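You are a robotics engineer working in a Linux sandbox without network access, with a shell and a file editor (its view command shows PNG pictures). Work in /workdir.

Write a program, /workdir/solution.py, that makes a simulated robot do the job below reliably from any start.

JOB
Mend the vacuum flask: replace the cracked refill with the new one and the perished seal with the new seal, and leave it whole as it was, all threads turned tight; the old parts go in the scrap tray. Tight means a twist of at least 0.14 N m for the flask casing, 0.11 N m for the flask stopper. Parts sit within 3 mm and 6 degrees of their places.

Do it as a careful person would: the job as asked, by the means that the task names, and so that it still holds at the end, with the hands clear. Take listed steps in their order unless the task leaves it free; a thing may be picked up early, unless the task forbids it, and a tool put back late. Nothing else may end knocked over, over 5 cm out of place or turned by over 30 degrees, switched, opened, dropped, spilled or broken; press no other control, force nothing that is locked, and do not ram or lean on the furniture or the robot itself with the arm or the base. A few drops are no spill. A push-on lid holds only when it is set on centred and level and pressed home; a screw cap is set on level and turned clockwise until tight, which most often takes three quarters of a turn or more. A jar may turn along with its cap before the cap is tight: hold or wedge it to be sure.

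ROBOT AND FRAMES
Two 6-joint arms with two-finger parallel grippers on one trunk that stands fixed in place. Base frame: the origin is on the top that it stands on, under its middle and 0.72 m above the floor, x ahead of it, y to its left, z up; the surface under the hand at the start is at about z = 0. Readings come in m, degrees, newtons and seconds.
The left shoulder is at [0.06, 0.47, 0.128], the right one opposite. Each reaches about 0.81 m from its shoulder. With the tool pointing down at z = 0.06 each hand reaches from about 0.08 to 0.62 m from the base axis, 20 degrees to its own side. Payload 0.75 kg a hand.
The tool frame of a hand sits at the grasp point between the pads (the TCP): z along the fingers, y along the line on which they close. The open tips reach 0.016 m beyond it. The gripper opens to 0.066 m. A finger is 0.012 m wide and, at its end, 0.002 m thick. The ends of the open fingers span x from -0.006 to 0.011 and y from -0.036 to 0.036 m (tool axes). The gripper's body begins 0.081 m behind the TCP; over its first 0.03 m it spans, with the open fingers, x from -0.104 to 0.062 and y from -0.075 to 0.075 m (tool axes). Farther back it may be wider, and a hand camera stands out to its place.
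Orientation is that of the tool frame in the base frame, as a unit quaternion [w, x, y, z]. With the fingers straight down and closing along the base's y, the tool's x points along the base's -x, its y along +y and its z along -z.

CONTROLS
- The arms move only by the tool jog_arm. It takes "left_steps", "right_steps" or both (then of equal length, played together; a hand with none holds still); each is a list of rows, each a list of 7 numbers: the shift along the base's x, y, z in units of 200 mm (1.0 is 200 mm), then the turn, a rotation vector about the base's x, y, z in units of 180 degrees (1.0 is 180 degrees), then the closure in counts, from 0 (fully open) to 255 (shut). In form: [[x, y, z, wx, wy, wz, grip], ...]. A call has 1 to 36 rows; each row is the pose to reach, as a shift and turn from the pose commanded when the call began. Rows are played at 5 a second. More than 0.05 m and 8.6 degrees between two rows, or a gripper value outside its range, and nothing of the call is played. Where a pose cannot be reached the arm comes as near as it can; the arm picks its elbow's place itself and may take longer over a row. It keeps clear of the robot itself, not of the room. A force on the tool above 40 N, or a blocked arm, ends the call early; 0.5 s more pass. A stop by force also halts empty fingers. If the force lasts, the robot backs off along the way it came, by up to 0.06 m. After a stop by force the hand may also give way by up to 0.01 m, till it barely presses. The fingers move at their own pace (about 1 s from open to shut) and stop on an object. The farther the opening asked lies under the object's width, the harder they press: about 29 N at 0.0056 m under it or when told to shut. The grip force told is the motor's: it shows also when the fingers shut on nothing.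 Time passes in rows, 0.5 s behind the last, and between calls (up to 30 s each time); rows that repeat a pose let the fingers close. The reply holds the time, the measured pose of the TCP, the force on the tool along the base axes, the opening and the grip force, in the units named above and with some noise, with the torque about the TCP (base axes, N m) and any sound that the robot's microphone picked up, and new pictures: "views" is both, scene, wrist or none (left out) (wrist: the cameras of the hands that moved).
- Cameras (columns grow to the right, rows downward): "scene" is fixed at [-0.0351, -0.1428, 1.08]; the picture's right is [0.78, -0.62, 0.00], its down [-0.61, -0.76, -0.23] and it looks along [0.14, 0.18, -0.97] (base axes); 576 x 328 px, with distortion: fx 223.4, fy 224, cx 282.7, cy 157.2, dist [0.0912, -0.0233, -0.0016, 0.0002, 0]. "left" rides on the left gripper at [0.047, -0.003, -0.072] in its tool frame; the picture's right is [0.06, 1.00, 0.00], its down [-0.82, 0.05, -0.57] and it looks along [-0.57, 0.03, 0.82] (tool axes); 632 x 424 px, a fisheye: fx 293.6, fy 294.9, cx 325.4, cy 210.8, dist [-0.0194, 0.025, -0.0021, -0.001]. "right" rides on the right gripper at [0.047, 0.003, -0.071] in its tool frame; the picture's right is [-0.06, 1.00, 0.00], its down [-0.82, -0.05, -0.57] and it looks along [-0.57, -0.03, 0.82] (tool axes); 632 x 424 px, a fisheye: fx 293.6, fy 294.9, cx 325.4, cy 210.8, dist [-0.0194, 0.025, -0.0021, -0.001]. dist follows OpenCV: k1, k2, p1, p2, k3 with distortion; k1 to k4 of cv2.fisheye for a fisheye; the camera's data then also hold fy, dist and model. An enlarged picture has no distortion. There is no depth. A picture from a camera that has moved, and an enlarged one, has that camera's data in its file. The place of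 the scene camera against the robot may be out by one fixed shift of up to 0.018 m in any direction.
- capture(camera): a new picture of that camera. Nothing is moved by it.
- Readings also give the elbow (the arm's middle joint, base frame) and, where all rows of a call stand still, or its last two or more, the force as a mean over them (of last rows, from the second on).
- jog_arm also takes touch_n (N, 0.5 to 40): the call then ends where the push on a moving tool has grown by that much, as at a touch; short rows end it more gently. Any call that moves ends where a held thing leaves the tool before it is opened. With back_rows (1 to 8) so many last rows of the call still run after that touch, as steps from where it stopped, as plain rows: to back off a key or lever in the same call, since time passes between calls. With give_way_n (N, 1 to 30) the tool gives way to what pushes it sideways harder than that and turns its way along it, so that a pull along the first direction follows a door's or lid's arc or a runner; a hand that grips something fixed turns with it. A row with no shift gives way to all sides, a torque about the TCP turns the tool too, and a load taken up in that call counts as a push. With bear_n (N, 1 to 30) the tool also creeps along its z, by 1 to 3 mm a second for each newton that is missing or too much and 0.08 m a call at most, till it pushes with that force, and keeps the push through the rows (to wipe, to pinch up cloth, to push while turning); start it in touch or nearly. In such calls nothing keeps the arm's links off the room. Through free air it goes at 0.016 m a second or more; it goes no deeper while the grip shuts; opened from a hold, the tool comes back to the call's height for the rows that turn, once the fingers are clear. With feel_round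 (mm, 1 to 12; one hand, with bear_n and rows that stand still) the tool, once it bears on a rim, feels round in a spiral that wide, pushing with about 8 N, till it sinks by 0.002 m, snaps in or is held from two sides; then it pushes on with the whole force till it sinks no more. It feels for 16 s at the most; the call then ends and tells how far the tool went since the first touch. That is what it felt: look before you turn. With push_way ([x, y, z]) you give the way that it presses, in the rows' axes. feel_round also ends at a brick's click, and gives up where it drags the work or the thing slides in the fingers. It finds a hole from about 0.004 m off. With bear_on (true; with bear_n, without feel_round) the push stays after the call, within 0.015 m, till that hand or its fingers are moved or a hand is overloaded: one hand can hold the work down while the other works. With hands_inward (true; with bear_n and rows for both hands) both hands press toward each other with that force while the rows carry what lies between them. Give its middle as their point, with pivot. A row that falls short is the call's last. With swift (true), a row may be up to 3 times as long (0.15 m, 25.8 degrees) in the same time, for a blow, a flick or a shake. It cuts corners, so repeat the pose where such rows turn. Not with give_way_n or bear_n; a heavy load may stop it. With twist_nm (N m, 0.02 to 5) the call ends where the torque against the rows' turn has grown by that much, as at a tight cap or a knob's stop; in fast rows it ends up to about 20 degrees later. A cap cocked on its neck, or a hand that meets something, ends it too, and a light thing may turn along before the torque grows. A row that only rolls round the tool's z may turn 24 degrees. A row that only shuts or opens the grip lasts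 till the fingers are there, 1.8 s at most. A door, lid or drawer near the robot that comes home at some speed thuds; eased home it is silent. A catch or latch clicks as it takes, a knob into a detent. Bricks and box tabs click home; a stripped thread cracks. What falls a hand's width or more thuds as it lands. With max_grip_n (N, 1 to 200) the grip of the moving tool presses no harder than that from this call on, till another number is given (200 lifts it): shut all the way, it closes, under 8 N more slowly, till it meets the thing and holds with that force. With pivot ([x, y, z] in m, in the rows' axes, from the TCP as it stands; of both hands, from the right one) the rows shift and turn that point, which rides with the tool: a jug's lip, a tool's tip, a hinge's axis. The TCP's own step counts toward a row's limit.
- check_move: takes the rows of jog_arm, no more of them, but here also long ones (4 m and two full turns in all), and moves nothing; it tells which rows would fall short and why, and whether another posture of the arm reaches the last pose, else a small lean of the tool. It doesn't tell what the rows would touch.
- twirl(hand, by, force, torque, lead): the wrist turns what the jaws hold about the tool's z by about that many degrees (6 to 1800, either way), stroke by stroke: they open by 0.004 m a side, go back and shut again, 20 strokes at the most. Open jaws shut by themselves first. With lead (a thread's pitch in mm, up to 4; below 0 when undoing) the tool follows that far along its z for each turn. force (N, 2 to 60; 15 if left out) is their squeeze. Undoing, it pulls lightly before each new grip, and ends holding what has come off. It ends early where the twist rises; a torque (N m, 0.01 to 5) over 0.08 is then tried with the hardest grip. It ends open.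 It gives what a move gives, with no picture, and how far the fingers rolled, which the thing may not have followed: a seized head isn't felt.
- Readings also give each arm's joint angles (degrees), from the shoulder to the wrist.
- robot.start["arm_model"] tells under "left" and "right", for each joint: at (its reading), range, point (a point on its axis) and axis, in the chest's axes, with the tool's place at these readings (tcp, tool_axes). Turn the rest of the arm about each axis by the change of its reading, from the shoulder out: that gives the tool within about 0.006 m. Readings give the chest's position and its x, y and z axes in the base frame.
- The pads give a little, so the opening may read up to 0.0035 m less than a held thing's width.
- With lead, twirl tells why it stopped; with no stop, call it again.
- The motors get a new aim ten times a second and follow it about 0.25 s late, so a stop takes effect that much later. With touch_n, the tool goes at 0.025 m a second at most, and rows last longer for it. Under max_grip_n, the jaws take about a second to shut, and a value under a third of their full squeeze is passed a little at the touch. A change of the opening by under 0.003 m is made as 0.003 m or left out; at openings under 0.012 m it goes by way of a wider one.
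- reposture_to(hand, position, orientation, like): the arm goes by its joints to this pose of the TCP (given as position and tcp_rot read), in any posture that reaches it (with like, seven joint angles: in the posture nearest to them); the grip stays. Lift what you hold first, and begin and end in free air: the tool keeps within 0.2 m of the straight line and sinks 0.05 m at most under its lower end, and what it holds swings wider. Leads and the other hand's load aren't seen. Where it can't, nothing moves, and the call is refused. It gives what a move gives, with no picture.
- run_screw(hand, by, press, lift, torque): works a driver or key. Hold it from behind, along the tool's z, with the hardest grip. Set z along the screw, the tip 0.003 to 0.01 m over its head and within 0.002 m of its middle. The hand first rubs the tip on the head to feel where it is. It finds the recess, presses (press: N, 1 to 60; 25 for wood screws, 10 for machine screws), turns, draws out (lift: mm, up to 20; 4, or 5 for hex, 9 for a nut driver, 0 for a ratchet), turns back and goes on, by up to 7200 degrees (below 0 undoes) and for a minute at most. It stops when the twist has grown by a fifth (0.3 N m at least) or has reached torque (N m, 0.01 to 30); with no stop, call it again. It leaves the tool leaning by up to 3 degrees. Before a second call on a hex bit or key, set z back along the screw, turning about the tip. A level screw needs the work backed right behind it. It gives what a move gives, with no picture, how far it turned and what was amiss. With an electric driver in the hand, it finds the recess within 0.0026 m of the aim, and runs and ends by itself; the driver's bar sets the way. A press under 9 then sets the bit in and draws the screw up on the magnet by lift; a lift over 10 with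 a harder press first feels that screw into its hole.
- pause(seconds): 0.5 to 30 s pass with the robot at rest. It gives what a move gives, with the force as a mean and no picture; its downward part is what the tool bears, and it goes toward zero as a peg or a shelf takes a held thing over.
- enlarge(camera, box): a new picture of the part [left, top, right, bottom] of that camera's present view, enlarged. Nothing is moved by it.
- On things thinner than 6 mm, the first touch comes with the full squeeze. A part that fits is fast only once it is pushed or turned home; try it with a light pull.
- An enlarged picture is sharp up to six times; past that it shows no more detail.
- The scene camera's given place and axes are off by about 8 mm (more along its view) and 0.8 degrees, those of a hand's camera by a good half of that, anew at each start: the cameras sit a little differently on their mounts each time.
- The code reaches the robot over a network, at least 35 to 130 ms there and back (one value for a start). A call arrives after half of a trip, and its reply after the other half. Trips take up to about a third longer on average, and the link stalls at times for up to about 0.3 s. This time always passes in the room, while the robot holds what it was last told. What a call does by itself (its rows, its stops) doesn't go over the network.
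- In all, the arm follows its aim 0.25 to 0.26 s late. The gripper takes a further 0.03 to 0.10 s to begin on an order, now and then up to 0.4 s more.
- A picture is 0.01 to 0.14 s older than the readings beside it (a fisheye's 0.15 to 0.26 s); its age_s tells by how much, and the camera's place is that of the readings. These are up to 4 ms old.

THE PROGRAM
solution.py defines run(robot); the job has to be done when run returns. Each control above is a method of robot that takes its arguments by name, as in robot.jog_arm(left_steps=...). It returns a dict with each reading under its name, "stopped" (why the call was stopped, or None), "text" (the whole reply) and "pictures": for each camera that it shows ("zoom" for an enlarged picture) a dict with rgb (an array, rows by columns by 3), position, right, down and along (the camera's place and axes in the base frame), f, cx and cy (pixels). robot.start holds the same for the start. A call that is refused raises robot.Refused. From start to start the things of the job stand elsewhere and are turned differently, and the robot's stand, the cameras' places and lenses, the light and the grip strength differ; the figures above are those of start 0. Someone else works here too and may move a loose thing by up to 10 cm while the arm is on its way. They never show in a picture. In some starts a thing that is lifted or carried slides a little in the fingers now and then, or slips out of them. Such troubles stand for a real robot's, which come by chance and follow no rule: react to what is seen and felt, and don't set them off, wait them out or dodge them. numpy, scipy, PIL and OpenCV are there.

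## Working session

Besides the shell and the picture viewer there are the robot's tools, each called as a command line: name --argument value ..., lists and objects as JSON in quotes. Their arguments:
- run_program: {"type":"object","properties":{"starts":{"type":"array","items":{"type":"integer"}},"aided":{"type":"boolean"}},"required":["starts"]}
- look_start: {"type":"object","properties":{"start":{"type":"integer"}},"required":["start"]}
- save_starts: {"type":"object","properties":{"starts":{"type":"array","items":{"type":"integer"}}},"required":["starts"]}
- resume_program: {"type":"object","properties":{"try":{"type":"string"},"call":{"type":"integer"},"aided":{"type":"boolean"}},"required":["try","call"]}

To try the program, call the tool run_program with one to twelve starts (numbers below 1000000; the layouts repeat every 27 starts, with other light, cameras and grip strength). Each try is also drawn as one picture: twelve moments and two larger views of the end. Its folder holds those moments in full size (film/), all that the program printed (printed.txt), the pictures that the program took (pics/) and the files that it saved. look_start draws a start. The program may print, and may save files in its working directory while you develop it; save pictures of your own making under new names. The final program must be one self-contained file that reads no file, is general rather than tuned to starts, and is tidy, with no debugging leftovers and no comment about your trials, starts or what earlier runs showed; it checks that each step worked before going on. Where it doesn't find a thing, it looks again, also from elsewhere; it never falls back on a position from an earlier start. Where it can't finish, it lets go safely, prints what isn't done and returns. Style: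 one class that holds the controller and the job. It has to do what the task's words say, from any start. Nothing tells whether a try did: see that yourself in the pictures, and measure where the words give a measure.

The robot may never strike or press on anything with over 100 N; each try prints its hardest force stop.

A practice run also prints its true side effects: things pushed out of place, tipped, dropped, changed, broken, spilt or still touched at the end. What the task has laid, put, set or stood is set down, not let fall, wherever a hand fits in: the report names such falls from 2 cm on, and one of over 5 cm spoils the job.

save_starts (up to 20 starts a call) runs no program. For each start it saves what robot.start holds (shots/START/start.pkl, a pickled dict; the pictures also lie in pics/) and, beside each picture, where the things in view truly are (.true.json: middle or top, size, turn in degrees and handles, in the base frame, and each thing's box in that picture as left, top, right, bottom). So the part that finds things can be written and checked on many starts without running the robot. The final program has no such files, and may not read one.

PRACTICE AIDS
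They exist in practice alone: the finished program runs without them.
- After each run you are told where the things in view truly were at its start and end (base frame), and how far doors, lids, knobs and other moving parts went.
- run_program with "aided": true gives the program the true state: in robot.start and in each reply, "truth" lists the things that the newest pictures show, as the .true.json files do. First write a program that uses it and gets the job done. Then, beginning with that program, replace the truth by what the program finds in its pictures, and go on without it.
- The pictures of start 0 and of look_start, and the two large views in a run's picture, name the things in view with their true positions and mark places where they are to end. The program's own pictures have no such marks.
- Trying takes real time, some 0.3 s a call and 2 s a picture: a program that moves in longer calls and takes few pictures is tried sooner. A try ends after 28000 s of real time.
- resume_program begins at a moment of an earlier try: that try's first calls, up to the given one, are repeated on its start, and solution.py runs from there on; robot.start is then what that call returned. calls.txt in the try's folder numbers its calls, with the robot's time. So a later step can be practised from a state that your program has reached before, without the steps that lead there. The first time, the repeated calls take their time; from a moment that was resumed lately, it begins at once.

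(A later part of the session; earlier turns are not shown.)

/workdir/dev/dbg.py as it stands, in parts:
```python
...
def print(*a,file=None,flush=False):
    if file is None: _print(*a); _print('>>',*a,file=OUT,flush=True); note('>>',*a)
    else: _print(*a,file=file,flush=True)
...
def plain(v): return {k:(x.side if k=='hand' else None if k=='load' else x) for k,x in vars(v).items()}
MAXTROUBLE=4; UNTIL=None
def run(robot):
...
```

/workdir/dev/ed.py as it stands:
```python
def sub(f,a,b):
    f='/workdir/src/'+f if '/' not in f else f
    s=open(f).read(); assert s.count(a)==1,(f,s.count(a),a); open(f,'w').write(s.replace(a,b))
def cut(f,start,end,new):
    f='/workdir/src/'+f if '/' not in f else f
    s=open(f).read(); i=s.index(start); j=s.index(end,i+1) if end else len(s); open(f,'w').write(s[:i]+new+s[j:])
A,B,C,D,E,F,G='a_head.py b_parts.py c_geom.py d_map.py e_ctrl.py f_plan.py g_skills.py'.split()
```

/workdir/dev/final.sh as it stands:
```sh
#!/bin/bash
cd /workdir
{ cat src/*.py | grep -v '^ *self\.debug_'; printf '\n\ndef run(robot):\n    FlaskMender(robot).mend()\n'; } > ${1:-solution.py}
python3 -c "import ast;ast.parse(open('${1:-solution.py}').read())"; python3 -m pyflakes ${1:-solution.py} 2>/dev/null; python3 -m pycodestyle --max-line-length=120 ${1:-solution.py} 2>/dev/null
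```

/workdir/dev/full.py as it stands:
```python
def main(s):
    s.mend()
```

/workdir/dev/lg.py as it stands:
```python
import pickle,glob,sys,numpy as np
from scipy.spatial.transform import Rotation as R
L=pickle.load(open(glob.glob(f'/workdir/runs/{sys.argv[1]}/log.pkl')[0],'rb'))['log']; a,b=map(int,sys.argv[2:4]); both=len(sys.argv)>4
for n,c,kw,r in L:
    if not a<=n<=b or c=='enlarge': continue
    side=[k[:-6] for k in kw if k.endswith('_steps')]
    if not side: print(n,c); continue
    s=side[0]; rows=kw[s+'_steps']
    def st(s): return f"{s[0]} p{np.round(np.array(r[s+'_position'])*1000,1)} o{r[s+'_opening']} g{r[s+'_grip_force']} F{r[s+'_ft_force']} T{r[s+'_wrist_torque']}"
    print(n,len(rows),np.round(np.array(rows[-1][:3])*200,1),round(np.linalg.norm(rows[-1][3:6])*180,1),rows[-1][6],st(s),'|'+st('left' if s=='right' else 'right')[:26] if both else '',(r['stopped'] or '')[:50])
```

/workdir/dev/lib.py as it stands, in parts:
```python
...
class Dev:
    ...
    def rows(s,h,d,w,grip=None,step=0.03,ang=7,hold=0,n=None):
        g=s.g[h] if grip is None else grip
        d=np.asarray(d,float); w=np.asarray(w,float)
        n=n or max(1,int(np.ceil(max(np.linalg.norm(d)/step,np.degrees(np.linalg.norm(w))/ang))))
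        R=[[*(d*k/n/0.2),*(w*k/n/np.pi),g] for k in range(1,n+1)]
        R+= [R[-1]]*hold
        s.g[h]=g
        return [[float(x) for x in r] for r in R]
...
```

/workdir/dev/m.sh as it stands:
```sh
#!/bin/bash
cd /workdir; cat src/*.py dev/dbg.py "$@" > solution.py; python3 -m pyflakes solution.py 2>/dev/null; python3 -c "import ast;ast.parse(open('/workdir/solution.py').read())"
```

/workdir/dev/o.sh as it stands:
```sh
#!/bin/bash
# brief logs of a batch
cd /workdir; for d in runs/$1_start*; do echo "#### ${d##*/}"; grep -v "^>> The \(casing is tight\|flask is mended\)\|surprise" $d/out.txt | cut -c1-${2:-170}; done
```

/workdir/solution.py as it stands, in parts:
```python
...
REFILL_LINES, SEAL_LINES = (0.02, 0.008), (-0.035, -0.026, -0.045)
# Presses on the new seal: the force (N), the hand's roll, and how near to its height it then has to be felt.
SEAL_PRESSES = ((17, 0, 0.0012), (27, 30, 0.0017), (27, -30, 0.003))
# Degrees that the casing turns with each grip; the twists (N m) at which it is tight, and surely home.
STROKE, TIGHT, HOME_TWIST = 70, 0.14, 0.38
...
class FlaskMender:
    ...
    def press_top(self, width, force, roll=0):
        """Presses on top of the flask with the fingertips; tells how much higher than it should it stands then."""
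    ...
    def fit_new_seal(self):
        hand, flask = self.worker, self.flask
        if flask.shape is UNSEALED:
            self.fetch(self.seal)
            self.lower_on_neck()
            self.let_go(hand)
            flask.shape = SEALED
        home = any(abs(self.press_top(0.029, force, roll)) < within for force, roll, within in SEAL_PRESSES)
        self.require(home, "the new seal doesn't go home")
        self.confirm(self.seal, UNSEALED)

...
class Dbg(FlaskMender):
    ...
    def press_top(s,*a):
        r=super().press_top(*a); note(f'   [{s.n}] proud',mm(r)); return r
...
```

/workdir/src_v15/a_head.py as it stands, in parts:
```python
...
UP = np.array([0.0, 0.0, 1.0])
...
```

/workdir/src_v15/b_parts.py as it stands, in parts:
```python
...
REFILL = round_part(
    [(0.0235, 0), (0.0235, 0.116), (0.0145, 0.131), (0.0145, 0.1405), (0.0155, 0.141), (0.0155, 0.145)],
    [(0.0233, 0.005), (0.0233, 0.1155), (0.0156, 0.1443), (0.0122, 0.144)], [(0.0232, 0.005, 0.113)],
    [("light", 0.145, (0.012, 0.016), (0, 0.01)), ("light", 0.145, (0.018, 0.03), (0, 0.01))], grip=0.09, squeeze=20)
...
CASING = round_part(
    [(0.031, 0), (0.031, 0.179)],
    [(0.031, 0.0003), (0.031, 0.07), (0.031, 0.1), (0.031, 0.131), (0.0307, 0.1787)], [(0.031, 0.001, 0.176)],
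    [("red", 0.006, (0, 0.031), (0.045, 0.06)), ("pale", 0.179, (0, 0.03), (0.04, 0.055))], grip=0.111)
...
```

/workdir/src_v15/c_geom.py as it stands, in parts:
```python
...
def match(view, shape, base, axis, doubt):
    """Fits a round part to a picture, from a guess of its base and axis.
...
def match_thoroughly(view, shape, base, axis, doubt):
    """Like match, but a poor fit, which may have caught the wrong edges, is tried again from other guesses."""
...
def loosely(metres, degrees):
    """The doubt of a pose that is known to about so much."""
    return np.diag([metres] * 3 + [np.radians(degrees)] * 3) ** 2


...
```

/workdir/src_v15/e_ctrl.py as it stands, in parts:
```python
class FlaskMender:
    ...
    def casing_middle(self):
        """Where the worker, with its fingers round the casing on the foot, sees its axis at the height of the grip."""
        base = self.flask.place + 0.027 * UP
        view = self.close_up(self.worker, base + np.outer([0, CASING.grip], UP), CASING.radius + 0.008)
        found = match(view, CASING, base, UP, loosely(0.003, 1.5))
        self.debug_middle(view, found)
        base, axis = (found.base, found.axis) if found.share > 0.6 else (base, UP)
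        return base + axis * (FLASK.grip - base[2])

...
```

```bash
cd /workdir; cat > /tmp/c.py <<'E'
import glob,re,collections,numpy as np
cnt=collections.Counter(); cr=collections.Counter(); rows=[]
for f in sorted(glob.glob('runs/09[23469]_start*/more.txt')):
    t=open(f).read()
    if 'saved put_casing_on' not in t: continue
    seg=t[t.index('saved fit_new_seal'):t.index('saved put_casing_on')]
    p=[np.array(m.split(),float) for m in re.findall(r'pushed True off \[([^\]]*)\]',seg)]
    cnt[len(p)]+=1; rows+=p
    if len(p)>1: print(f[5:17],[x.tolist() for x in p])
    seg=t[t.index('saved scrap_old_seal'):t.index('saved fit_new_refill')]
    cr[len(re.findall(r'load . sees REFILL',seg))]+=1
print(cnt,cr); rows=np.array(rows); ok=rows[:,2]<6.5
print('ok',np.sort(np.hypot(*rows[ok,:2].T)).round(1)); print('stuck',np.sort(np.hypot(*rows[~ok,:2].T)).round(1))
E
python3 /tmp/c.py; python3 dev/lg.py 099_start523 697 724 | cut -c1-150
```

```text
092_start469 [[-0.7, 0.8, 9.7], [0.9, -0.4, 4.7]]
092_start472 [[-0.3, 0.7, 9.1], [1.4, -0.6, 3.9]]
092_start473 [[-1.4, 3.2, 23.6], [0.0, -1.5, 54.7], [0.7, 0.4, 4.2]]
092_start474 [[-2.3, 2.6, 8.8], [0.1, -0.4, 4.0]]
092_start475 [[-1.2, 2.2, 9.6], [0.1, -0.1, 3.5]]
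092_start476 [[1.5, -0.6, 10.8], [-0.7, -0.9, 10.5], [-1.6, -0.2, 10.6], [1.2, -0.6, 4.8]]
092_start477 [[-1.2, 0.4, 9.9], [1.2, -0.1, 4.8]]
092_start478 [[-0.7, 1.0, 8.6], [0.6, -0.7, 4.7]]
093_start480 [[-0.2, -1.8, 9.5], [0.7, 0.5, 4.3]]
093_start482 [[0.9, 0.3, 9.3], [-0.1, -0.2, 3.6]]
093_start484 [[-0.7, -0.8, 10.2], [0.4, 0.1, 4.2]]
093_start486 [[-0.7, -0.2, 9.5], [-0.1, 1.4, 4.6]]
093_start489 [[-0.5, 1.1, 9.5], [0.2, -0.6, 3.6]]
093_start490 [[-1.3, 1.2, 9.2], [0.1, -0.3, 3.6]]
094_start492 [[0.1, 0.9, 10.4], [0.2, -0.9, 4.5]]
094_start493 [[-0.4, -0.8, 9.1], [-0.8, 0.6, 3.7]]
094_start496 [[-0.0, -0.1, 10.2], [0.3, -0.9, 4.2]]
094_start497 [[-0.7, 0.1, 9.9], [0.7, -0.5, 4.4]]
094_start499 [[-0.3, 1.1, 9.4], [0.5, -1.0, 4.8]]
096_start503 [[-0.2, -0.1, 10.1], [0.3, -0.4, 4.2]]
096_start504 [[0.6, -1.2, 10.0], [0.6, -2.3, 9.0], [-0.5, -0.7, 9.2], [0.6, -0.1, 4.4]]
096_start509 [[-0.2, 0.7, 10.1], [-0.3, -0.3, 4.0]]
096_start510 [[0.5, 0.4, 8.8], [0.3, 0.7, 4.3]]
096_start512 [[-0.4, -1.1, 12.3], [0.2, 0.4, 4.0]]
096_start513 [[0.2, -0.3, 10.6], [0.7, -1.2, 4.1]]
099_start515 [[-1.4, -0.0, 9.7], [0.5, 0.2, 3.8]]
099_start516 [[-0.4, 0.0, 9.2], [-0.0, 0.1, 10.1], [0.6, -0.8, 9.8], [0.9, -0.7, 4.0]]
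099_start518 [[0.1, 0.8, 9.7], [0.6, -1.0, 4.2]]
099_start522 [[-0.7, 2.4, 9.7], [-0.4, -0.3, 3.8]]
099_start523 [[-1.5, -0.7, 10.4], [-1.0, 0.6, 9.9], [-1.2, -0.8, 10.0], [-1.9, -0.1, 9.6], [-0.3, -0.6, 9.1], [-0.3, -0.2, 10.4], [-0.5, -0.7, 3.8]]
099_start524 [[0.2, 0.5, 9.4], [0.4, 0.1, 10.0], [0.0, 0.6, 9.2], [1.1, -0.1, 4.5]]
099_start525 [[-1.9, 1.9, 7.8], [0.1, -0.1, 3.9]]
Counter({2: 26, 1: 21, 4: 4, 3: 1, 7: 1}) Counter({3: 52, 11: 1})
ok [0.1 0.1 0.2 0.3 0.3 0.3 0.4 0.4 0.4 0.4 0.4 0.4 0.4 0.4 0.5 0.5 0.5 0.5
 0.6 0.6 0.6 0.7 0.7 0.8 0.8 0.8 0.9 0.9 0.9 0.9 0.9 0.9 0.9 0.9 0.9 0.9
 1.  1.  1.  1.1 1.1 1.1 1.1 1.1 1.2 1.2 1.3 1.3 1.4 1.4 1.5 1.6]
stuck [0.1 0.1 0.2 0.4 0.4 0.4 0.4 0.5 0.6 0.6 0.7 0.7 0.7 0.7 0.8 0.8 0.9 0.9
 0.9 0.9 1.  1.1 1.1 1.1 1.1 1.2 1.2 1.2 1.2 1.3 1.3 1.4 1.4 1.5 1.5 1.6
 1.6 1.7 1.8 1.8 1.9 2.4 2.5 2.5 2.7 3.5 3.5]
698 1 [-0.6 -0.  -6.9] 0.3 255 r p[ 280.8 -102.3  173.6] o0.0607 g32.2 F[1.8, 3.1, 1.2] T[-0.09, 0.09, 0.0]  
699 1 [-2.9 -1.1 -4. ] 1.1 255 r p[ 279.3 -103.4  171.1] o0.0607 g32.1 F[2.1, 2.5, 0.2] T[-0.07, 0.01, -0.01]  
700 pause
702 1 [ 2.7 -0.7  0.3] 1.6 255 r p[ 280.4 -103.5  166.7] o0.0607 g32.2 F[3.5, 5.1, -0.1] T[-0.13, 0.04, -0.02]  
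703 1 [-0.6 -0.5 -3. ] 0.5 255 r p[ 279.9 -104.5  163.7] o0.0607 g32.9 F[3.3, 5.4, 1.4] T[-0.12, 0.04, 0.01]  
704 1 [-0.   0.9 -8.7] 1.0 255 r p[ 279.3 -104.1  163.3] o0.0607 g32.4 F[0.8, 1.6, 6.4] T[-0.27, 0.07, -0.01]  
705 1 [ 0.8 -0.1 -3. ] 0.3 255 r p[ 279.3 -104.   163.3] o0.0607 g32.6 F[-0.1, 1.3, 8.1] T[-0.37, 0.08, -0.05]  
706 2 [-0.6 -0.6  9.3] 0.9 255 r p[ 278.4 -104.7  163.7] o0.0607 g31.9 F[-1.5, -1.0, -2.5] T[0.07, -0.1, -0.02]  
707 2 [ 0.3  0.5 12.8] 0.2 255 r p[ 278.3 -104.9  172.1] o0.0607 g32.0 F[-0.9, -2.8, -3.3] T[0.06, -0.12, 0.0]  
708 1 [ 2.2 -0.3  7.1] 0.3 255 r p[ 280.9 -104.1  177.7] o0.0607 g32.1 F[-1.0, -1.2, -4.1] T[0.12, -0.05, -0.02]  
709 1 [-1.1 -1.4  0.7] 0.4 255 r p[ 281.1 -105.2  177.9] o0.0607 g32.4 F[-0.5, 0.5, -3.5] T[0.12, -0.03, -0.03]  
710 1 [-2.   0.8  1.2] 0.5 255 r p[ 279.9 -105.3  178.3] o0.0607 g32.0 F[0.8, -0.1, -4.2] T[0.09, -0.1, 0.0]  
711 pause
713 1 [ 1.9 -0.7 -8.5] 0.6 255 r p[ 281.7 -104.1  173.7] o0.0607 g32.4 F[3.0, 6.2, 0.8] T[-0.15, 0.01, -0.02]  
714 1 [-2.4 -0.5 -2.3] 0.3 255 r p[ 280.6 -105.7  171. ] o0.0607 g32.3 F[3.6, 5.4, -0.2] T[-0.13, 0.06, 0.02]  
715 pause
717 1 [ 0.6  2.7 -6. ] 1.8 255 r p[ 279.  -105.6  170.9] o0.0607 g32.0 F[-3.3, -4.5, -3.3] T[0.11, -0.03, -0.02]  
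718 1 [ 0.3  1.7 -2.9] 0.6 255 r p[ 280.4 -104.3  167.7] o0.0607 g31.5 F[-3.4, -5.0, -2.6] T[0.1, -0.08, -0.04]  
719 1 [-1.7 -1.1 -0.1] 1.0 255 r p[ 279.6 -102.3  164.8] o0.0607 g32.0 F[3.0, 4.2, 0.6] T[-0.15, 0.03, 0.03]  
720 1 [ 1.1 -2.5 -3.1] 0.7 255 r p[ 279.1 -103.5  163.1] o0.0607 g32.4 F[1.9, 4.8, 3.6] T[-0.21, 0.23, -0.01]  
721 1 [ 1.8 -0.9 -8.6] 1.0 255 r p[ 278.8 -103.7  163.1] o0.0607 g32.4 F[0.9, 3.6, 11.2] T[-0.36, 0.13, -0.01]  
722 1 [ 0.5 -0.2 -2.9] 0.5 255 r p[ 278.7 -103.7  163.1] o0.0607 g32.3 F[-0.5, -0.3, 12.5] T[-0.39, 0.12, -0.06]  
723 2 [-1.9  0.9  9.3] 1.2 255 r p[ 278.6 -103.7  163.1] o0.0607 g31.8 F[2.1, 4.8, 5.4] T[-0.13, 0.13, 0.02]  
724 2 [ 0.2  0.4 13.2] 0.1 255 r p[ 277.6 -106.4  169.6] o0.0607 g32.2 F[-0.7, -1.1, -3.7] T[0.17, -0.01, 0.03]  
```

```bash
cd /workdir; cat > /tmp/e.py <<'E'
from ed import *
sub(E,'found = match(view, CASING, base, UP, loosely(0.003, 1.5))','found = match_thoroughly(view, CASING, base, UP, loosely(0.003, 1.5))')
E
cd dev; python3 -c "exec(open('/tmp/e.py').read())"; cd ..; sed -i 's/^MAXTROUBLE=4/MAXTROUBLE=7/' dev/dbg.py; dev/m.sh dev/full.py
```

```text
(no output)
```

run_program --starts '[526,527,528,529,530,531,532,533,534,535,536,537]' --aided true

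```text
start 526: the program ran to its end; ended at 1041 s after 862 calls; force stops 0; side effects: none; picture: runs/100_start526/film.png
truly, at the start (base frame, m): flask foot middle [0.0, -0.149, 0.018], turned -116.0 degrees; new refill middle [-0.084, -0.269, 0.073], turned 163.0 degrees; new seal middle [0.026, -0.296, 0.006], turned 175.0 degrees; flask casing middle [0.0, -0.149, 0.103], turned -116.0 degrees; flask cup middle [0.0, -0.149, 0.179], turned -116.0 degrees; scrap tray top [0.02, 0.174, 0.004], turned -90.0 degrees; mug middle [0.45, -0.37, 0.048], turned 110.0 degrees; carton of flask cups middle [0.44, -0.6, 0.045], turned -85.0 degrees; leaflet middle [0.315, 0.093, 0.133], turned -98.0 degrees
truly, at the end (base frame, m): flask foot middle [0.188, -0.274, 0.018], turned -141.0 degrees; new refill middle [0.187, -0.274, 0.085], turned 148.0 degrees; new seal middle [0.187, -0.274, 0.155], turned -145.0 degrees; flask casing middle [0.188, -0.274, 0.103], turned -89.0 degrees; flask cup middle [0.188, -0.274, 0.179], turned -89.0 degrees; cracked refill middle [0.026, 0.15, 0.028], turned 89.0 degrees; perished seal middle [0.025, 0.213, 0.01], turned -118.0 degrees; scrap tray top [0.02, 0.173, 0.004], turned -90.0 degrees; mug middle [0.45, -0.37, 0.048], turned 110.0 degrees; carton of flask cups middle [0.44, -0.6, 0.045], turned -85.0 degrees; leaflet middle [0.315, 0.093, 0.133], turned -98.0 degrees
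The casing is tight at 0.39 N m.
The flask is mended.

start 527: the program ran to its end; ended at 1227 s after 956 calls; force stops 0; side effects: none; picture: runs/100_start527/film.png
truly, at the start (base frame, m): flask foot middle [0.117, -0.073, 0.018], turned 136.0 degrees; new refill middle [0.083, 0.262, 0.073], turned -173.0 degrees; new seal middle [0.157, 0.093, 0.006], turned -124.0 degrees; flask casing middle [0.117, -0.073, 0.103], turned 136.0 degrees; flask cup middle [0.117, -0.073, 0.179], turned 136.0 degrees; scrap tray top [-0.001, -0.239, 0.004], turned 102.0 degrees
truly, at the end (base frame, m): flask foot middle [0.16, 0.04, 0.018], turned 179.0 degrees; new refill middle [0.16, 0.04, 0.085], turned -162.0 degrees; new seal middle [0.16, 0.04, 0.155], turned -133.0 degrees; flask casing middle [0.16, 0.04, 0.103], turned 145.0 degrees; flask cup middle [0.16, 0.04, 0.179], turned 145.0 degrees; cracked refill middle [0.0, -0.256, 0.028], turned -79.0 degrees; perished seal middle [-0.01, -0.204, 0.01], turned 65.0 degrees; scrap tray top [-0.001, -0.239, 0.004], turned 102.0 degrees; scrap tray middle [-0.001, -0.239, 0.015], turned 102.0 degrees
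Looking for the flask.
The casing is tight at 0.68 N m.
The flask is mended.

start 528: the program ran to its end; ended at 1073 s after 857 calls; force stops 0; side effects: none; picture: runs/100_start528/film.png
truly, at the start (base frame, m): flask foot middle [0.122, 0.013, 0.018], turned -50.0 degrees; new refill middle [0.24, -0.399, 0.073], turned -93.0 degrees; new seal middle [0.002, -0.289, 0.006], turned -177.0 degrees; flask casing middle [0.122, 0.013, 0.103], turned -50.0 degrees; flask cup middle [0.122, 0.013, 0.179], turned -50.0 degrees; scrap tray top [0.078, 0.221, 0.004], turned -92.0 degrees; leaflet middle [0.454, 0.192, 0.133], turned -82.0 degrees; scrap tray middle [0.078, 0.221, 0.015], turned -92.0 degrees; carton of flask cups middle [0.54, -0.6, 0.045], turned -85.0 degrees; mug middle [0.55, -0.37, 0.048], turned 110.0 degrees
truly, at the end (base frame, m): flask foot middle [0.193, -0.082, 0.018], turned -64.0 degrees; new refill middle [0.193, -0.082, 0.085], turned -13.0 degrees; new seal middle [0.194, -0.081, 0.155], turned -177.0 degrees; flask casing middle [0.193, -0.082, 0.103], turned -30.0 degrees; flask cup middle [0.193, -0.082, 0.179], turned -30.0 degrees; cracked refill middle [0.088, 0.199, 0.028], turned -87.0 degrees; perished seal middle [0.083, 0.258, 0.01], turned 79.0 degrees; scrap tray top [0.078, 0.22, 0.004], turned -92.0 degrees; leaflet middle [0.454, 0.192, 0.133], turned -82.0 degrees; scrap tray middle [0.078, 0.22, 0.015], turned -92.0 degrees
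Looking for the perished seal.
The casing is tight at 0.55 N m.
The flask is mended.

start 529: the program ran to its end; ended at 1060 s after 846 calls; force stops 0; side effects: none; picture: runs/100_start529/film.png
truly, at the start (base frame, m): flask foot middle [0.167, 0.01, 0.018], turned -32.0 degrees; new refill middle [0.149, -0.287, 0.073], turned 69.0 degrees; new seal middle [0.011, -0.101, 0.006], turned 132.0 degrees; flask casing middle [0.167, 0.01, 0.103], turned -32.0 degrees; flask cup middle [0.167, 0.01, 0.179], turned -32.0 degrees; scrap tray top [0.14, 0.177, 0.004], turned -99.0 degrees; leaflet middle [0.396, 0.365, 0.133], turned -86.0 degrees; carton of flask cups middle [0.54, -0.5, 0.045], turned -85.0 degrees; scrap tray middle [0.14, 0.177, 0.015], turned -99.0 degrees; mug middle [0.55, -0.27, 0.048], turned 110.0 degrees
truly, at the end (base frame, m): flask foot middle [0.189, -0.123, 0.018], turned -42.0 degrees; new refill middle [0.189, -0.123, 0.085], turned 112.0 degrees; new seal middle [0.189, -0.123, 0.155], turned 86.0 degrees; flask casing middle [0.189, -0.123, 0.103], turned -18.0 degrees; flask cup middle [0.189, -0.123, 0.179], turned -18.0 degrees; cracked refill middle [0.151, 0.191, 0.028], turned -98.0 degrees; perished seal middle [0.14, 0.136, 0.01], turned -168.0 degrees; scrap tray top [0.14, 0.176, 0.004], turned -98.0 degrees; leaflet middle [0.396, 0.365, 0.133], turned -86.0 degrees; scrap tray middle [0.14, 0.176, 0.015], turned -98.0 degrees; carton of flask cups middle [0.54, -0.5, 0.045], turned -85.0 degrees
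The casing is tight at 0.43 N m.
The flask is mended.

start 530: the program ran to its end; ended at 1010 s after 777 calls; force stops 0; side effects: none; picture: runs/100_start530/film.png
truly, at the start (base frame, m): flask foot middle [0.053, -0.114, 0.018], turned -67.0 degrees; new refill middle [0.018, -0.256, 0.073], turned 46.0 degrees; new seal middle [0.31, -0.213, 0.006], turned -158.0 degrees; flask casing middle [0.053, -0.114, 0.103], turned -67.0 degrees; flask cup middle [0.053, -0.114, 0.179], turned -67.0 degrees; scrap tray top [0.12, 0.199, 0.004], turned -121.0 degrees; carton of flask cups middle [0.54, -0.5, 0.045], turned -85.0 degrees; mug middle [0.55, -0.27, 0.048], turned 110.0 degrees; leaflet middle [0.443, 0.186, 0.133], turned -98.0 degrees
truly, at the end (base frame, m): flask foot middle [0.192, -0.126, 0.018], turned -89.0 degrees; new refill middle [0.192, -0.125, 0.085], turned 47.0 degrees; new seal middle [0.192, -0.125, 0.155], turned -53.0 degrees; flask casing middle [0.192, -0.126, 0.103], turned -58.0 degrees; flask cup middle [0.192, -0.126, 0.179], turned -58.0 degrees; cracked refill middle [0.134, 0.213, 0.028], turned 60.0 degrees; perished seal middle [0.107, 0.172, 0.01], turned -149.0 degrees; scrap tray top [0.12, 0.198, 0.004], turned -121.0 degrees; leaflet middle [0.443, 0.186, 0.133], turned -98.0 degrees; scrap tray middle [0.12, 0.198, 0.015], turned -121.0 degrees; carton of flask cups middle [0.54, -0.5, 0.045], turned -85.0 degrees
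The casing is tight at 0.40 N m.
The flask is mended.

start 531: the program ran to its end; ended at 1072 s after 860 calls; force stops 0; side effects: none; picture: runs/100_start531/film.png
truly, at the start (base frame, m): flask foot middle [0.024, 0.216, 0.018], turned 137.0 degrees; new refill middle [0.132, 0.21, 0.073], turned 118.0 degrees; new seal middle [0.19, 0.381, 0.006], turned -68.0 degrees; flask casing middle [0.024, 0.216, 0.103], turned 137.0 degrees; flask cup middle [0.024, 0.216, 0.179], turned 137.0 degrees; scrap tray top [0.114, -0.222, 0.004], turned 101.0 degrees; scrap tray middle [0.114, -0.222, 0.015], turned 101.0 degrees
truly, at the end (base frame, m): flask foot middle [0.213, 0.12, 0.018], turned 170.0 degrees; new seal middle [0.212, 0.119, 0.155], turned -123.0 degrees; flask casing middle [0.213, 0.12, 0.103], turned -170.0 degrees; flask cup middle [0.213, 0.12, 0.179], turned -170.0 degrees; cracked refill middle [0.102, -0.201, 0.028], turned 101.0 degrees; perished seal middle [0.113, -0.257, 0.01], turned -137.0 degrees; scrap tray middle [0.114, -0.22, 0.015], turned 101.0 degrees
Looking for the new seal.
The casing is tight at 0.51 N m.
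The flask is mended.

start 532: the program ran to its end; ended at 1091 s after 865 calls; force stops 0; side effects: none; picture: runs/100_start532/film.png
truly, at the start (base frame, m): flask foot middle [0.118, -0.031, 0.018], turned -107.0 degrees; new refill middle [0.212, -0.064, 0.073], turned 64.0 degrees; new seal middle [0.059, -0.116, 0.006], turned -112.0 degrees; flask casing middle [0.118, -0.031, 0.103], turned -107.0 degrees; flask cup middle [0.118, -0.031, 0.179], turned -107.0 degrees; scrap tray top [0.076, 0.212, 0.004], turned -87.0 degrees; leaflet middle [0.435, 0.118, 0.133], turned -80.0 degrees; carton of flask cups middle [0.54, -0.5, 0.045], turned -85.0 degrees; scrap tray middle [0.076, 0.212, 0.015], turned -87.0 degrees; mug middle [0.55, -0.27, 0.048], turned 110.0 degrees
truly, at the end (base frame, m): flask foot middle [0.211, -0.192, 0.018], turned -139.0 degrees; new refill middle [0.21, -0.192, 0.085], turned 29.0 degrees; new seal middle [0.21, -0.191, 0.156], turned 150.0 degrees; flask casing middle [0.211, -0.192, 0.103], turned -94.0 degrees; flask cup middle [0.211, -0.192, 0.179], turned -94.0 degrees; cracked refill middle [0.086, 0.196, 0.028], turned -84.0 degrees; perished seal middle [0.08, 0.252, 0.01], turned 23.0 degrees; scrap tray top [0.076, 0.212, 0.004], turned -87.0 degrees; scrap tray middle [0.076, 0.212, 0.015], turned -87.0 degrees; leaflet middle [0.435, 0.118, 0.133], turned -80.0 degrees
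The casing is tight at 0.37 N m.
The flask is mended.

start 533: the program ran to its end; ended at 941 s after 743 calls; force stops 0; side effects: none; picture: runs/100_start533/film.png
truly, at the start (base frame, m): flask foot middle [0.1, 0.137, 0.018], turned 79.0 degrees; new refill middle [0.016, 0.228, 0.073], turned -55.0 degrees; new seal middle [0.208, 0.229, 0.006], turned 34.0 degrees; flask casing middle [0.1, 0.137, 0.103], turned 79.0 degrees; flask cup middle [0.1, 0.137, 0.179], turned 79.0 degrees; scrap tray top [0.019, -0.228, 0.004], turned 51.0 degrees
truly, at the end (base frame, m): flask foot middle [0.102, 0.141, 0.018], turned 71.0 degrees; new seal middle [0.102, 0.14, 0.155], turned 32.0 degrees; flask casing middle [0.102, 0.141, 0.103], turned 110.0 degrees; flask cup middle [0.102, 0.141, 0.179], turned 110.0 degrees; cracked refill middle [0.029, -0.213, 0.028], turned 52.0 degrees; perished seal middle [-0.006, -0.259, 0.01], turned -157.0 degrees; scrap tray top [0.019, -0.228, 0.004], turned 51.0 degrees; scrap tray middle [0.019, -0.228, 0.015], turned 51.0 degrees
The casing is tight at 0.55 N m.
The flask is mended.

start 534: the program ran to its end; ended at 1007 s after 779 calls; force stops 0; side effects: none; picture: runs/100_start534/film.png
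truly, at the start (base frame, m): flask foot middle [0.251, 0.34, 0.018], turned 60.0 degrees; new refill middle [0.01, 0.286, 0.073], turned 22.0 degrees; new seal middle [0.127, 0.203, 0.006], turned 133.0 degrees; flask casing middle [0.251, 0.34, 0.103], turned 60.0 degrees; flask cup middle [0.251, 0.34, 0.179], turned 60.0 degrees; scrap tray top [0.078, -0.233, 0.004], turned 86.0 degrees
truly, at the end (base frame, m): flask foot middle [0.237, 0.123, 0.018], turned 31.0 degrees; new refill middle [0.237, 0.124, 0.085], turned 12.0 degrees; new seal middle [0.237, 0.124, 0.155], turned -22.0 degrees; flask casing middle [0.237, 0.123, 0.103], turned 73.0 degrees; flask cup middle [0.237, 0.123, 0.179], turned 73.0 degrees; cracked refill middle [0.072, -0.25, 0.028], turned -96.0 degrees; perished seal middle [0.079, -0.199, 0.01], turned 135.0 degrees; scrap tray top [0.078, -0.233, 0.004], turned 86.0 degrees; scrap tray middle [0.078, -0.233, 0.015], turned 86.0 degrees
The casing is tight at 0.39 N m.
The flask is mended.

start 535: the program ran to its end; ended at 1116 s after 894 calls; force stops 0; side effects: none; picture: runs/100_start535/film.png
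truly, at the start (base frame, m): flask foot middle [0.184, 0.281, 0.018], turned 117.0 degrees; new refill middle [0.153, 0.139, 0.073], turned 79.0 degrees; new seal middle [0.25, -0.018, 0.006], turned 161.0 degrees; flask casing middle [0.184, 0.281, 0.103], turned 117.0 degrees; flask cup middle [0.184, 0.281, 0.179], turned 117.0 degrees; scrap tray top [0.134, -0.206, 0.004], turned 54.0 degrees; scrap tray middle [0.134, -0.206, 0.015], turned 54.0 degrees
truly, at the end (base frame, m): flask foot middle [0.242, 0.25, 0.018], turned 123.0 degrees; new refill middle [0.243, 0.25, 0.085], turned 33.0 degrees; new seal middle [0.243, 0.25, 0.155], turned 96.0 degrees; flask casing middle [0.242, 0.25, 0.103], turned 152.0 degrees; flask cup middle [0.242, 0.25, 0.179], turned 152.0 degrees; cracked refill middle [0.122, -0.226, 0.027], turned 53.0 degrees; perished seal middle [0.15, -0.183, 0.01], turned 129.0 degrees; scrap tray top [0.135, -0.205, 0.004], turned 54.0 degrees; scrap tray middle [0.135, -0.205, 0.015], turned 54.0 degrees
Looking for the new seal.
The casing is tight at 0.47 N m.
The flask is mended.

start 536: the program ran to its end; ended at 905 s after 699 calls; force stops 0; side effects: none; picture: runs/100_start536/film.png
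truly, at the start (base frame, m): flask foot middle [0.197, 0.159, 0.018], turned 57.0 degrees; new refill middle [0.141, 0.359, 0.073], turned -89.0 degrees; new seal middle [0.207, 0.437, 0.006], turned -174.0 degrees; flask casing middle [0.197, 0.159, 0.103], turned 57.0 degrees; flask cup middle [0.197, 0.159, 0.179], turned 57.0 degrees; scrap tray top [0.123, -0.169, 0.004], turned 86.0 degrees
truly, at the end (base frame, m): flask foot middle [0.198, 0.162, 0.018], turned 55.0 degrees; new refill middle [0.198, 0.162, 0.085], turned 40.0 degrees; new seal middle [0.198, 0.162, 0.155], turned 129.0 degrees; flask casing middle [0.198, 0.162, 0.103], turned 97.0 degrees; flask cup middle [0.198, 0.162, 0.179], turned 97.0 degrees; cracked refill middle [0.122, -0.145, 0.028], turned -96.0 degrees; perished seal middle [0.114, -0.208, 0.01], turned -129.0 degrees; scrap tray top [0.124, -0.166, 0.004], turned 86.0 degrees; scrap tray middle [0.124, -0.166, 0.015], turned 86.0 degrees
The casing is tight at 0.44 N m.
The flask is mended.

start 537: the program ran to its end; ended at 1001 s after 746 calls; force stops 0; side effects: none; picture: runs/100_start537/film.png
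truly, at the start (base frame, m): flask foot middle [0.119, 0.019, 0.018], turned 73.0 degrees; new refill middle [0.2, 0.045, 0.073], turned 100.0 degrees; new seal middle [0.039, 0.2, 0.006], turned 68.0 degrees; flask casing middle [0.119, 0.019, 0.103], turned 73.0 degrees; flask cup middle [0.119, 0.019, 0.179], turned 73.0 degrees; scrap tray top [0.139, -0.221, 0.004], turned 127.0 degrees; scrap tray middle [0.139, -0.221, 0.015], turned 127.0 degrees
truly, at the end (base frame, m): flask foot middle [0.263, 0.162, 0.018], turned 133.0 degrees; new refill middle [0.263, 0.162, 0.085], turned 177.0 degrees; flask casing middle [0.263, 0.162, 0.103], turned 159.0 degrees; flask cup middle [0.263, 0.162, 0.179], turned 159.0 degrees; cracked refill middle [0.154, -0.23, 0.028], turned -54.0 degrees; perished seal middle [0.117, -0.192, 0.01], turned -158.0 degrees; scrap tray top [0.139, -0.221, 0.004], turned 127.0 degrees; scrap tray middle [0.139, -0.221, 0.015], turned 127.0 degrees
The casing is tight at 0.59 N m.
The flask is mended.
```

```bash
cd /workdir; for d in runs/099_start* runs/100_start*; do echo -n "${d: -3} "; sed -n '1,/saved fit_new_seal/p' $d/more.txt | grep "proud" | awk '{printf "%s ",$3}'; grep -A8 "saved fit_new_seal" $d/more.txt | grep "T new seal" | sed 's/.*tilt/tilt/' | tr '\n' ' '; grep -A8 "saved finish" $d/more.txt | grep "T new seal" | sed 's/.*tilt/tilt/'| tr '\n' ' '; echo; done; grep -n "on neck\|proud" runs/100_start532/more.txt; dev/o.sh 100 130 | grep -v "stage new refill\|travel ended off\|REFUSED\|^| look\|rim missing\|peak"
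```

```text
514 1.0 tilt 0 [0.149, 0.161] tilt 0 [0.149, 0.161] 
515 4.5 0.1 tilt 0 [0.149, 0.161] tilt 0 [0.149, 0.161] 
516 -0.1 tilt 0 [0.149, 0.161] tilt 0 [0.149, 0.161] 
517 -1.0 tilt 0 [0.149, 0.161] tilt 0 [0.149, 0.161] 
518 -0.5 tilt 0 [0.149, 0.161] tilt 0 [0.149, 0.161] 
519 -0.4 tilt 0 [0.149, 0.161] tilt 0 [0.149, 0.161] 
520 -1.8 -1.8 -1.7 tilt 0 [0.149, 0.161] tilt 0 [0.149, 0.161] 
521 
522 -0.1 tilt 0 [0.149, 0.161] tilt 1 [0.149, 0.161] 
523 1.5 0.2 tilt 0 [0.149, 0.161] tilt 0 [0.149, 0.161] 
524 0.4 tilt 1 [0.149, 0.162] tilt 1 [0.149, 0.162] 
525 -0.3 tilt 0 [0.149, 0.161] tilt 0 [0.149, 0.161] 
526 -0.7 tilt 1 [0.149, 0.161] tilt 0 [0.149, 0.161] 
527 1.4 0.1 tilt 0 [0.149, 0.161] tilt 0 [0.149, 0.161] 
528 0.1 tilt 0 [0.149, 0.161] tilt 0 [0.149, 0.161] 
529 0.3 tilt 0 [0.149, 0.161] tilt 0 [0.149, 0.161] 
530 -1.7 -1.4 tilt 0 [0.149, 0.161] tilt 0 [0.149, 0.161] 
531 2.3 -1.3 tilt 0 [0.149, 0.161] tilt 0 [0.149, 0.161] 
532 0.7 tilt 0 [0.149, 0.161] tilt 0 [0.15, 0.162] 
533 0.0 tilt 0 [0.149, 0.161] tilt 0 [0.149, 0.161] 
534 1.6 0.7 tilt 0 [0.149, 0.161] tilt 0 [0.149, 0.161] 
535 1.0 tilt 0 [0.149, 0.161] tilt 0 [0.149, 0.161] 
536 -0.2 tilt 0 [0.149, 0.161] tilt 1 [0.149, 0.161] 
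537 -0.4 tilt 0 [0.149, 0.161] tilt 0 [0.149, 0.161] 
190:   [658] on neck [-0.1 -1.3  6.4] [-0.7  1.3]
195:   [675] proud 0.7
248:   [854] proud -0.6
#### 100_start526
   [459] route left gap 4 to [ 149.6 -197.4   47. ]
   [641] load l sees CASING 0.93 0.81 off [ 4.1  0.6 -7.9] tilt [-1.  -0.1] was [-0.1 -0. ]
#### 100_start527
[132] CLINGS l p=[188.2 245.   38.3] z=[ 0.  -0.2] F=[-0.8, 0.5, 0.7] T=[-0.06, 0.01, 0.01] o=0.0095 gf=16.8
   ~~ [472] flask foot moved [0.054, 0.145, 0.018] [-0.016, 0.138, 0.018] tilt 0
   ~~ [473] flask foot moved [-0.016, 0.138, 0.018] [-0.043, 0.136, 0.018] tilt 0
   [536] fit l FOOT 0.00 off [-1.1 -0.4  0.2] tilt [0.1 0.1]
   [536] fit l FOOT 0.00 off [-17.7 -10.2  -0.2] tilt [0.7 0.8]
>> Looking for the flask.
   [565] route left gap 1 to [160.2  39.3  36.5]
#### 100_start528
   ~~ [408] perished seal moved [0.31, -0.09, 0.006] [0.271, -0.003, 0.006] tilt 0
   [409] fit l OLD_SEAL 0.00 off [-3.8 -2.2  0.5] tilt [0.1 0.1]
   [409] fit l OLD_SEAL 0.00 off [  1.9 -12.8   4.2] tilt [-0.3  2.4]
>> Looking for the perished seal.
#### 100_start529
   [562] load l sees REFILL 0.80 0.70 off [-1.1 -6.5  2.3] tilt [-0.2  0.2] was [-0.2  0.1]
#### 100_start530
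#### 100_start531
   ~~ [583] new seal moved [0.193, 0.386, 0.006] [0.217, 0.428, 0.006] tilt 0
   [584] fit l NEW_SEAL 0.00 off [ 0.1 -0.8 -0. ] tilt [-0.1  0.1]
   [584] fit l NEW_SEAL 0.00 off [ 1.4 11.5 -1.6] tilt [-0.  -0.3]
>> Looking for the new seal.
#### 100_start532
#### 100_start533
#### 100_start534
#### 100_start535
   [523] load r sees REFILL 0.90 0.93 off [-0.8  0.1 -4.9] tilt [0.4 0.4] was [0.4 0.2]
   ~~ [552] new seal moved [0.254, -0.013, 0.006] [0.284, 0.024, 0.006] tilt 0
   [553] fit l NEW_SEAL 0.00 off [ 2.3  0.7 -1.2] tilt [-0.1 -0. ]
   [553] fit l NEW_SEAL 0.00 off [ -7.2 -12.9  -4.7] tilt [0.  0.9]
>> Looking for the new seal.
   [662] load r sees CASING 0.97 0.98 off [-1.7  1.4 -5. ] tilt [-0.   0.3] was [-0.1 -0.3]
#### 100_start536
[288] CLINGS l p=[ 23.9 142.3  41.4] z=[-0.9  0.4] F=[-0.7, -0.6, 0.4] T=[-0.07, -0.01, -0.03] o=0.0097 gf=19.0
   [473] route left gap 3 to [216.3 448.2  42. ]
#### 100_start537
   [258] route left gap 2 to [265.  250.  131.4]
   [479] slid? REFILL best 0.78 0.79 1.56 off [ -0.3   1.1 -16.8] swing 1
   [591] slid? CASING best 0.80 0.89 1.65 off [ -2.4   0.8 -15.1] swing 1
```

```bash
cd /workdir; cat > /tmp/e.py <<'E'
from ed import *
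sub(G,'''        home = any(abs(self.press_top(0.029, force, roll)) < within for force, roll, within in SEAL_PRESSES)
''','''        self.press_top(0.029, 17)
        home = any(abs(self.press_top(0.029, 27, roll)) < within for roll, within in SEAL_PRESSES)
''')
sub(B,'''# Presses on the new seal: the force (N), the hand's roll, and how near to its height it then has to be felt.
SEAL_PRESSES = ((17, 0, 0.0012), (27, 30, 0.0017), (27, -30, 0.003))
''','''# Firm presses on the new seal: the hand's roll, and how near to its height the seal then has to be felt.
SEAL_PRESSES = ((30, 0.0017), (-30, 0.003))
''')
E
cd dev; python3 -c "exec(open('/tmp/e.py').read())"; cd ..; cp -r src src_v16; dev/final.sh; wc -l solution.py; awk 'length>120' solution.py; grep -n -i "debug\|truth\|open(\|pickle\|imwrite\|trial\|TODO" solution.py; python3 dev/undef.py solution.py | grep -v "unused local" | head; grep -n "^class \|^def run" solution.py; grep -n "^ *# " solution.py | grep -v -- "----" | cut -c1-140; python3 - <<'E'
import re
t=open('/workdir/solution.py').read()
for n in re.findall(r'def (\w+)',t)+re.findall(r'\b([A-Z][A-Z_]{2,})\b',t):
    if len(re.findall(r'\b'+n+r'\b',t))==1: print('unused',n)
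E
```

```text
2134 solution.py
unused globals {'run'}
unused methods {'__init__', 'mend'} unknown attrs set()
630:class FlaskMender:
2133:def run(robot):
28:# How far a joint's command may lead it either way before friction lets it follow.
41:# Corners of a finger from its tip; the first five lie on the outline that the camera sees.
45:# Balls (x, y, z, radius) that cover one finger, and the rest of the hand.
53:# Usual size of an arm's errors: six joint offsets, a shift of its base, a turn of its camera.
55:# How much they change from one posture to the next.
87:# The casing keeps its stopper and its cup on throughout.
93:# The flask at each stage: whole, without its casing, without the seal as well, and its foot alone.
113:# Heights over the base of the foot.
116:# Each thing's name and shape, and the shape that the flask has with it.
125:# How far ahead an arm may go: a wall may stand behind the table.
127:# Where the left hand looks from (x, y, bearing, dip); the right hand's stations mirror these.
137:# How the holder takes a part of the flask from the side: it comes in by points that lie so far back and up.
141:# How far beside the tray's long axis the old parts are laid: the first choice, then the others.
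143:# Firm presses on the new seal: the hand's roll, and how near to its height the seal then has to be felt.
145:# Degrees that the casing turns with each grip; the twists (N m) at which it is tight, and surely home.
612:        # What a load hides is given the nearest tone that a view shows, so that no false edges arise there.
636:        # What is believed of both arms' errors and of the things' places, and the covariance of that.
879:        # With its wrist straight the arm keeps less closely to its way.
883:        # A load travels low, where a slip does least harm; an empty hand passes over whatever may have been moved.
906:        # If the best of those is tighter than its ends, its corners are shifted at random till it isn't.
915:        # A way may begin closer to something than it should, as long as it leads off from there.
949:                # Whatever stops the hand where all seemed free is kept clear of for the rest of the step.
955:            # Where the arm has found no way on, it may find one from a little higher up.
972:                # Rows let the forearm's roll stray, so a second try begins from the last posture as it was planned.
1661:        # Fingers that stay high on the foot would clamp the casing too.
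1852:        # If it was the foot that slid up in the holder's fingers, a second pull shows that, and it is taken anew.
2127:            # The flask can still be mended with an old part astray.
unused __init__
unused run
unused TCP
unused INTER_LINEAR
unused BORDER_REPLICATE
unused MORPH_GRADIENT
```

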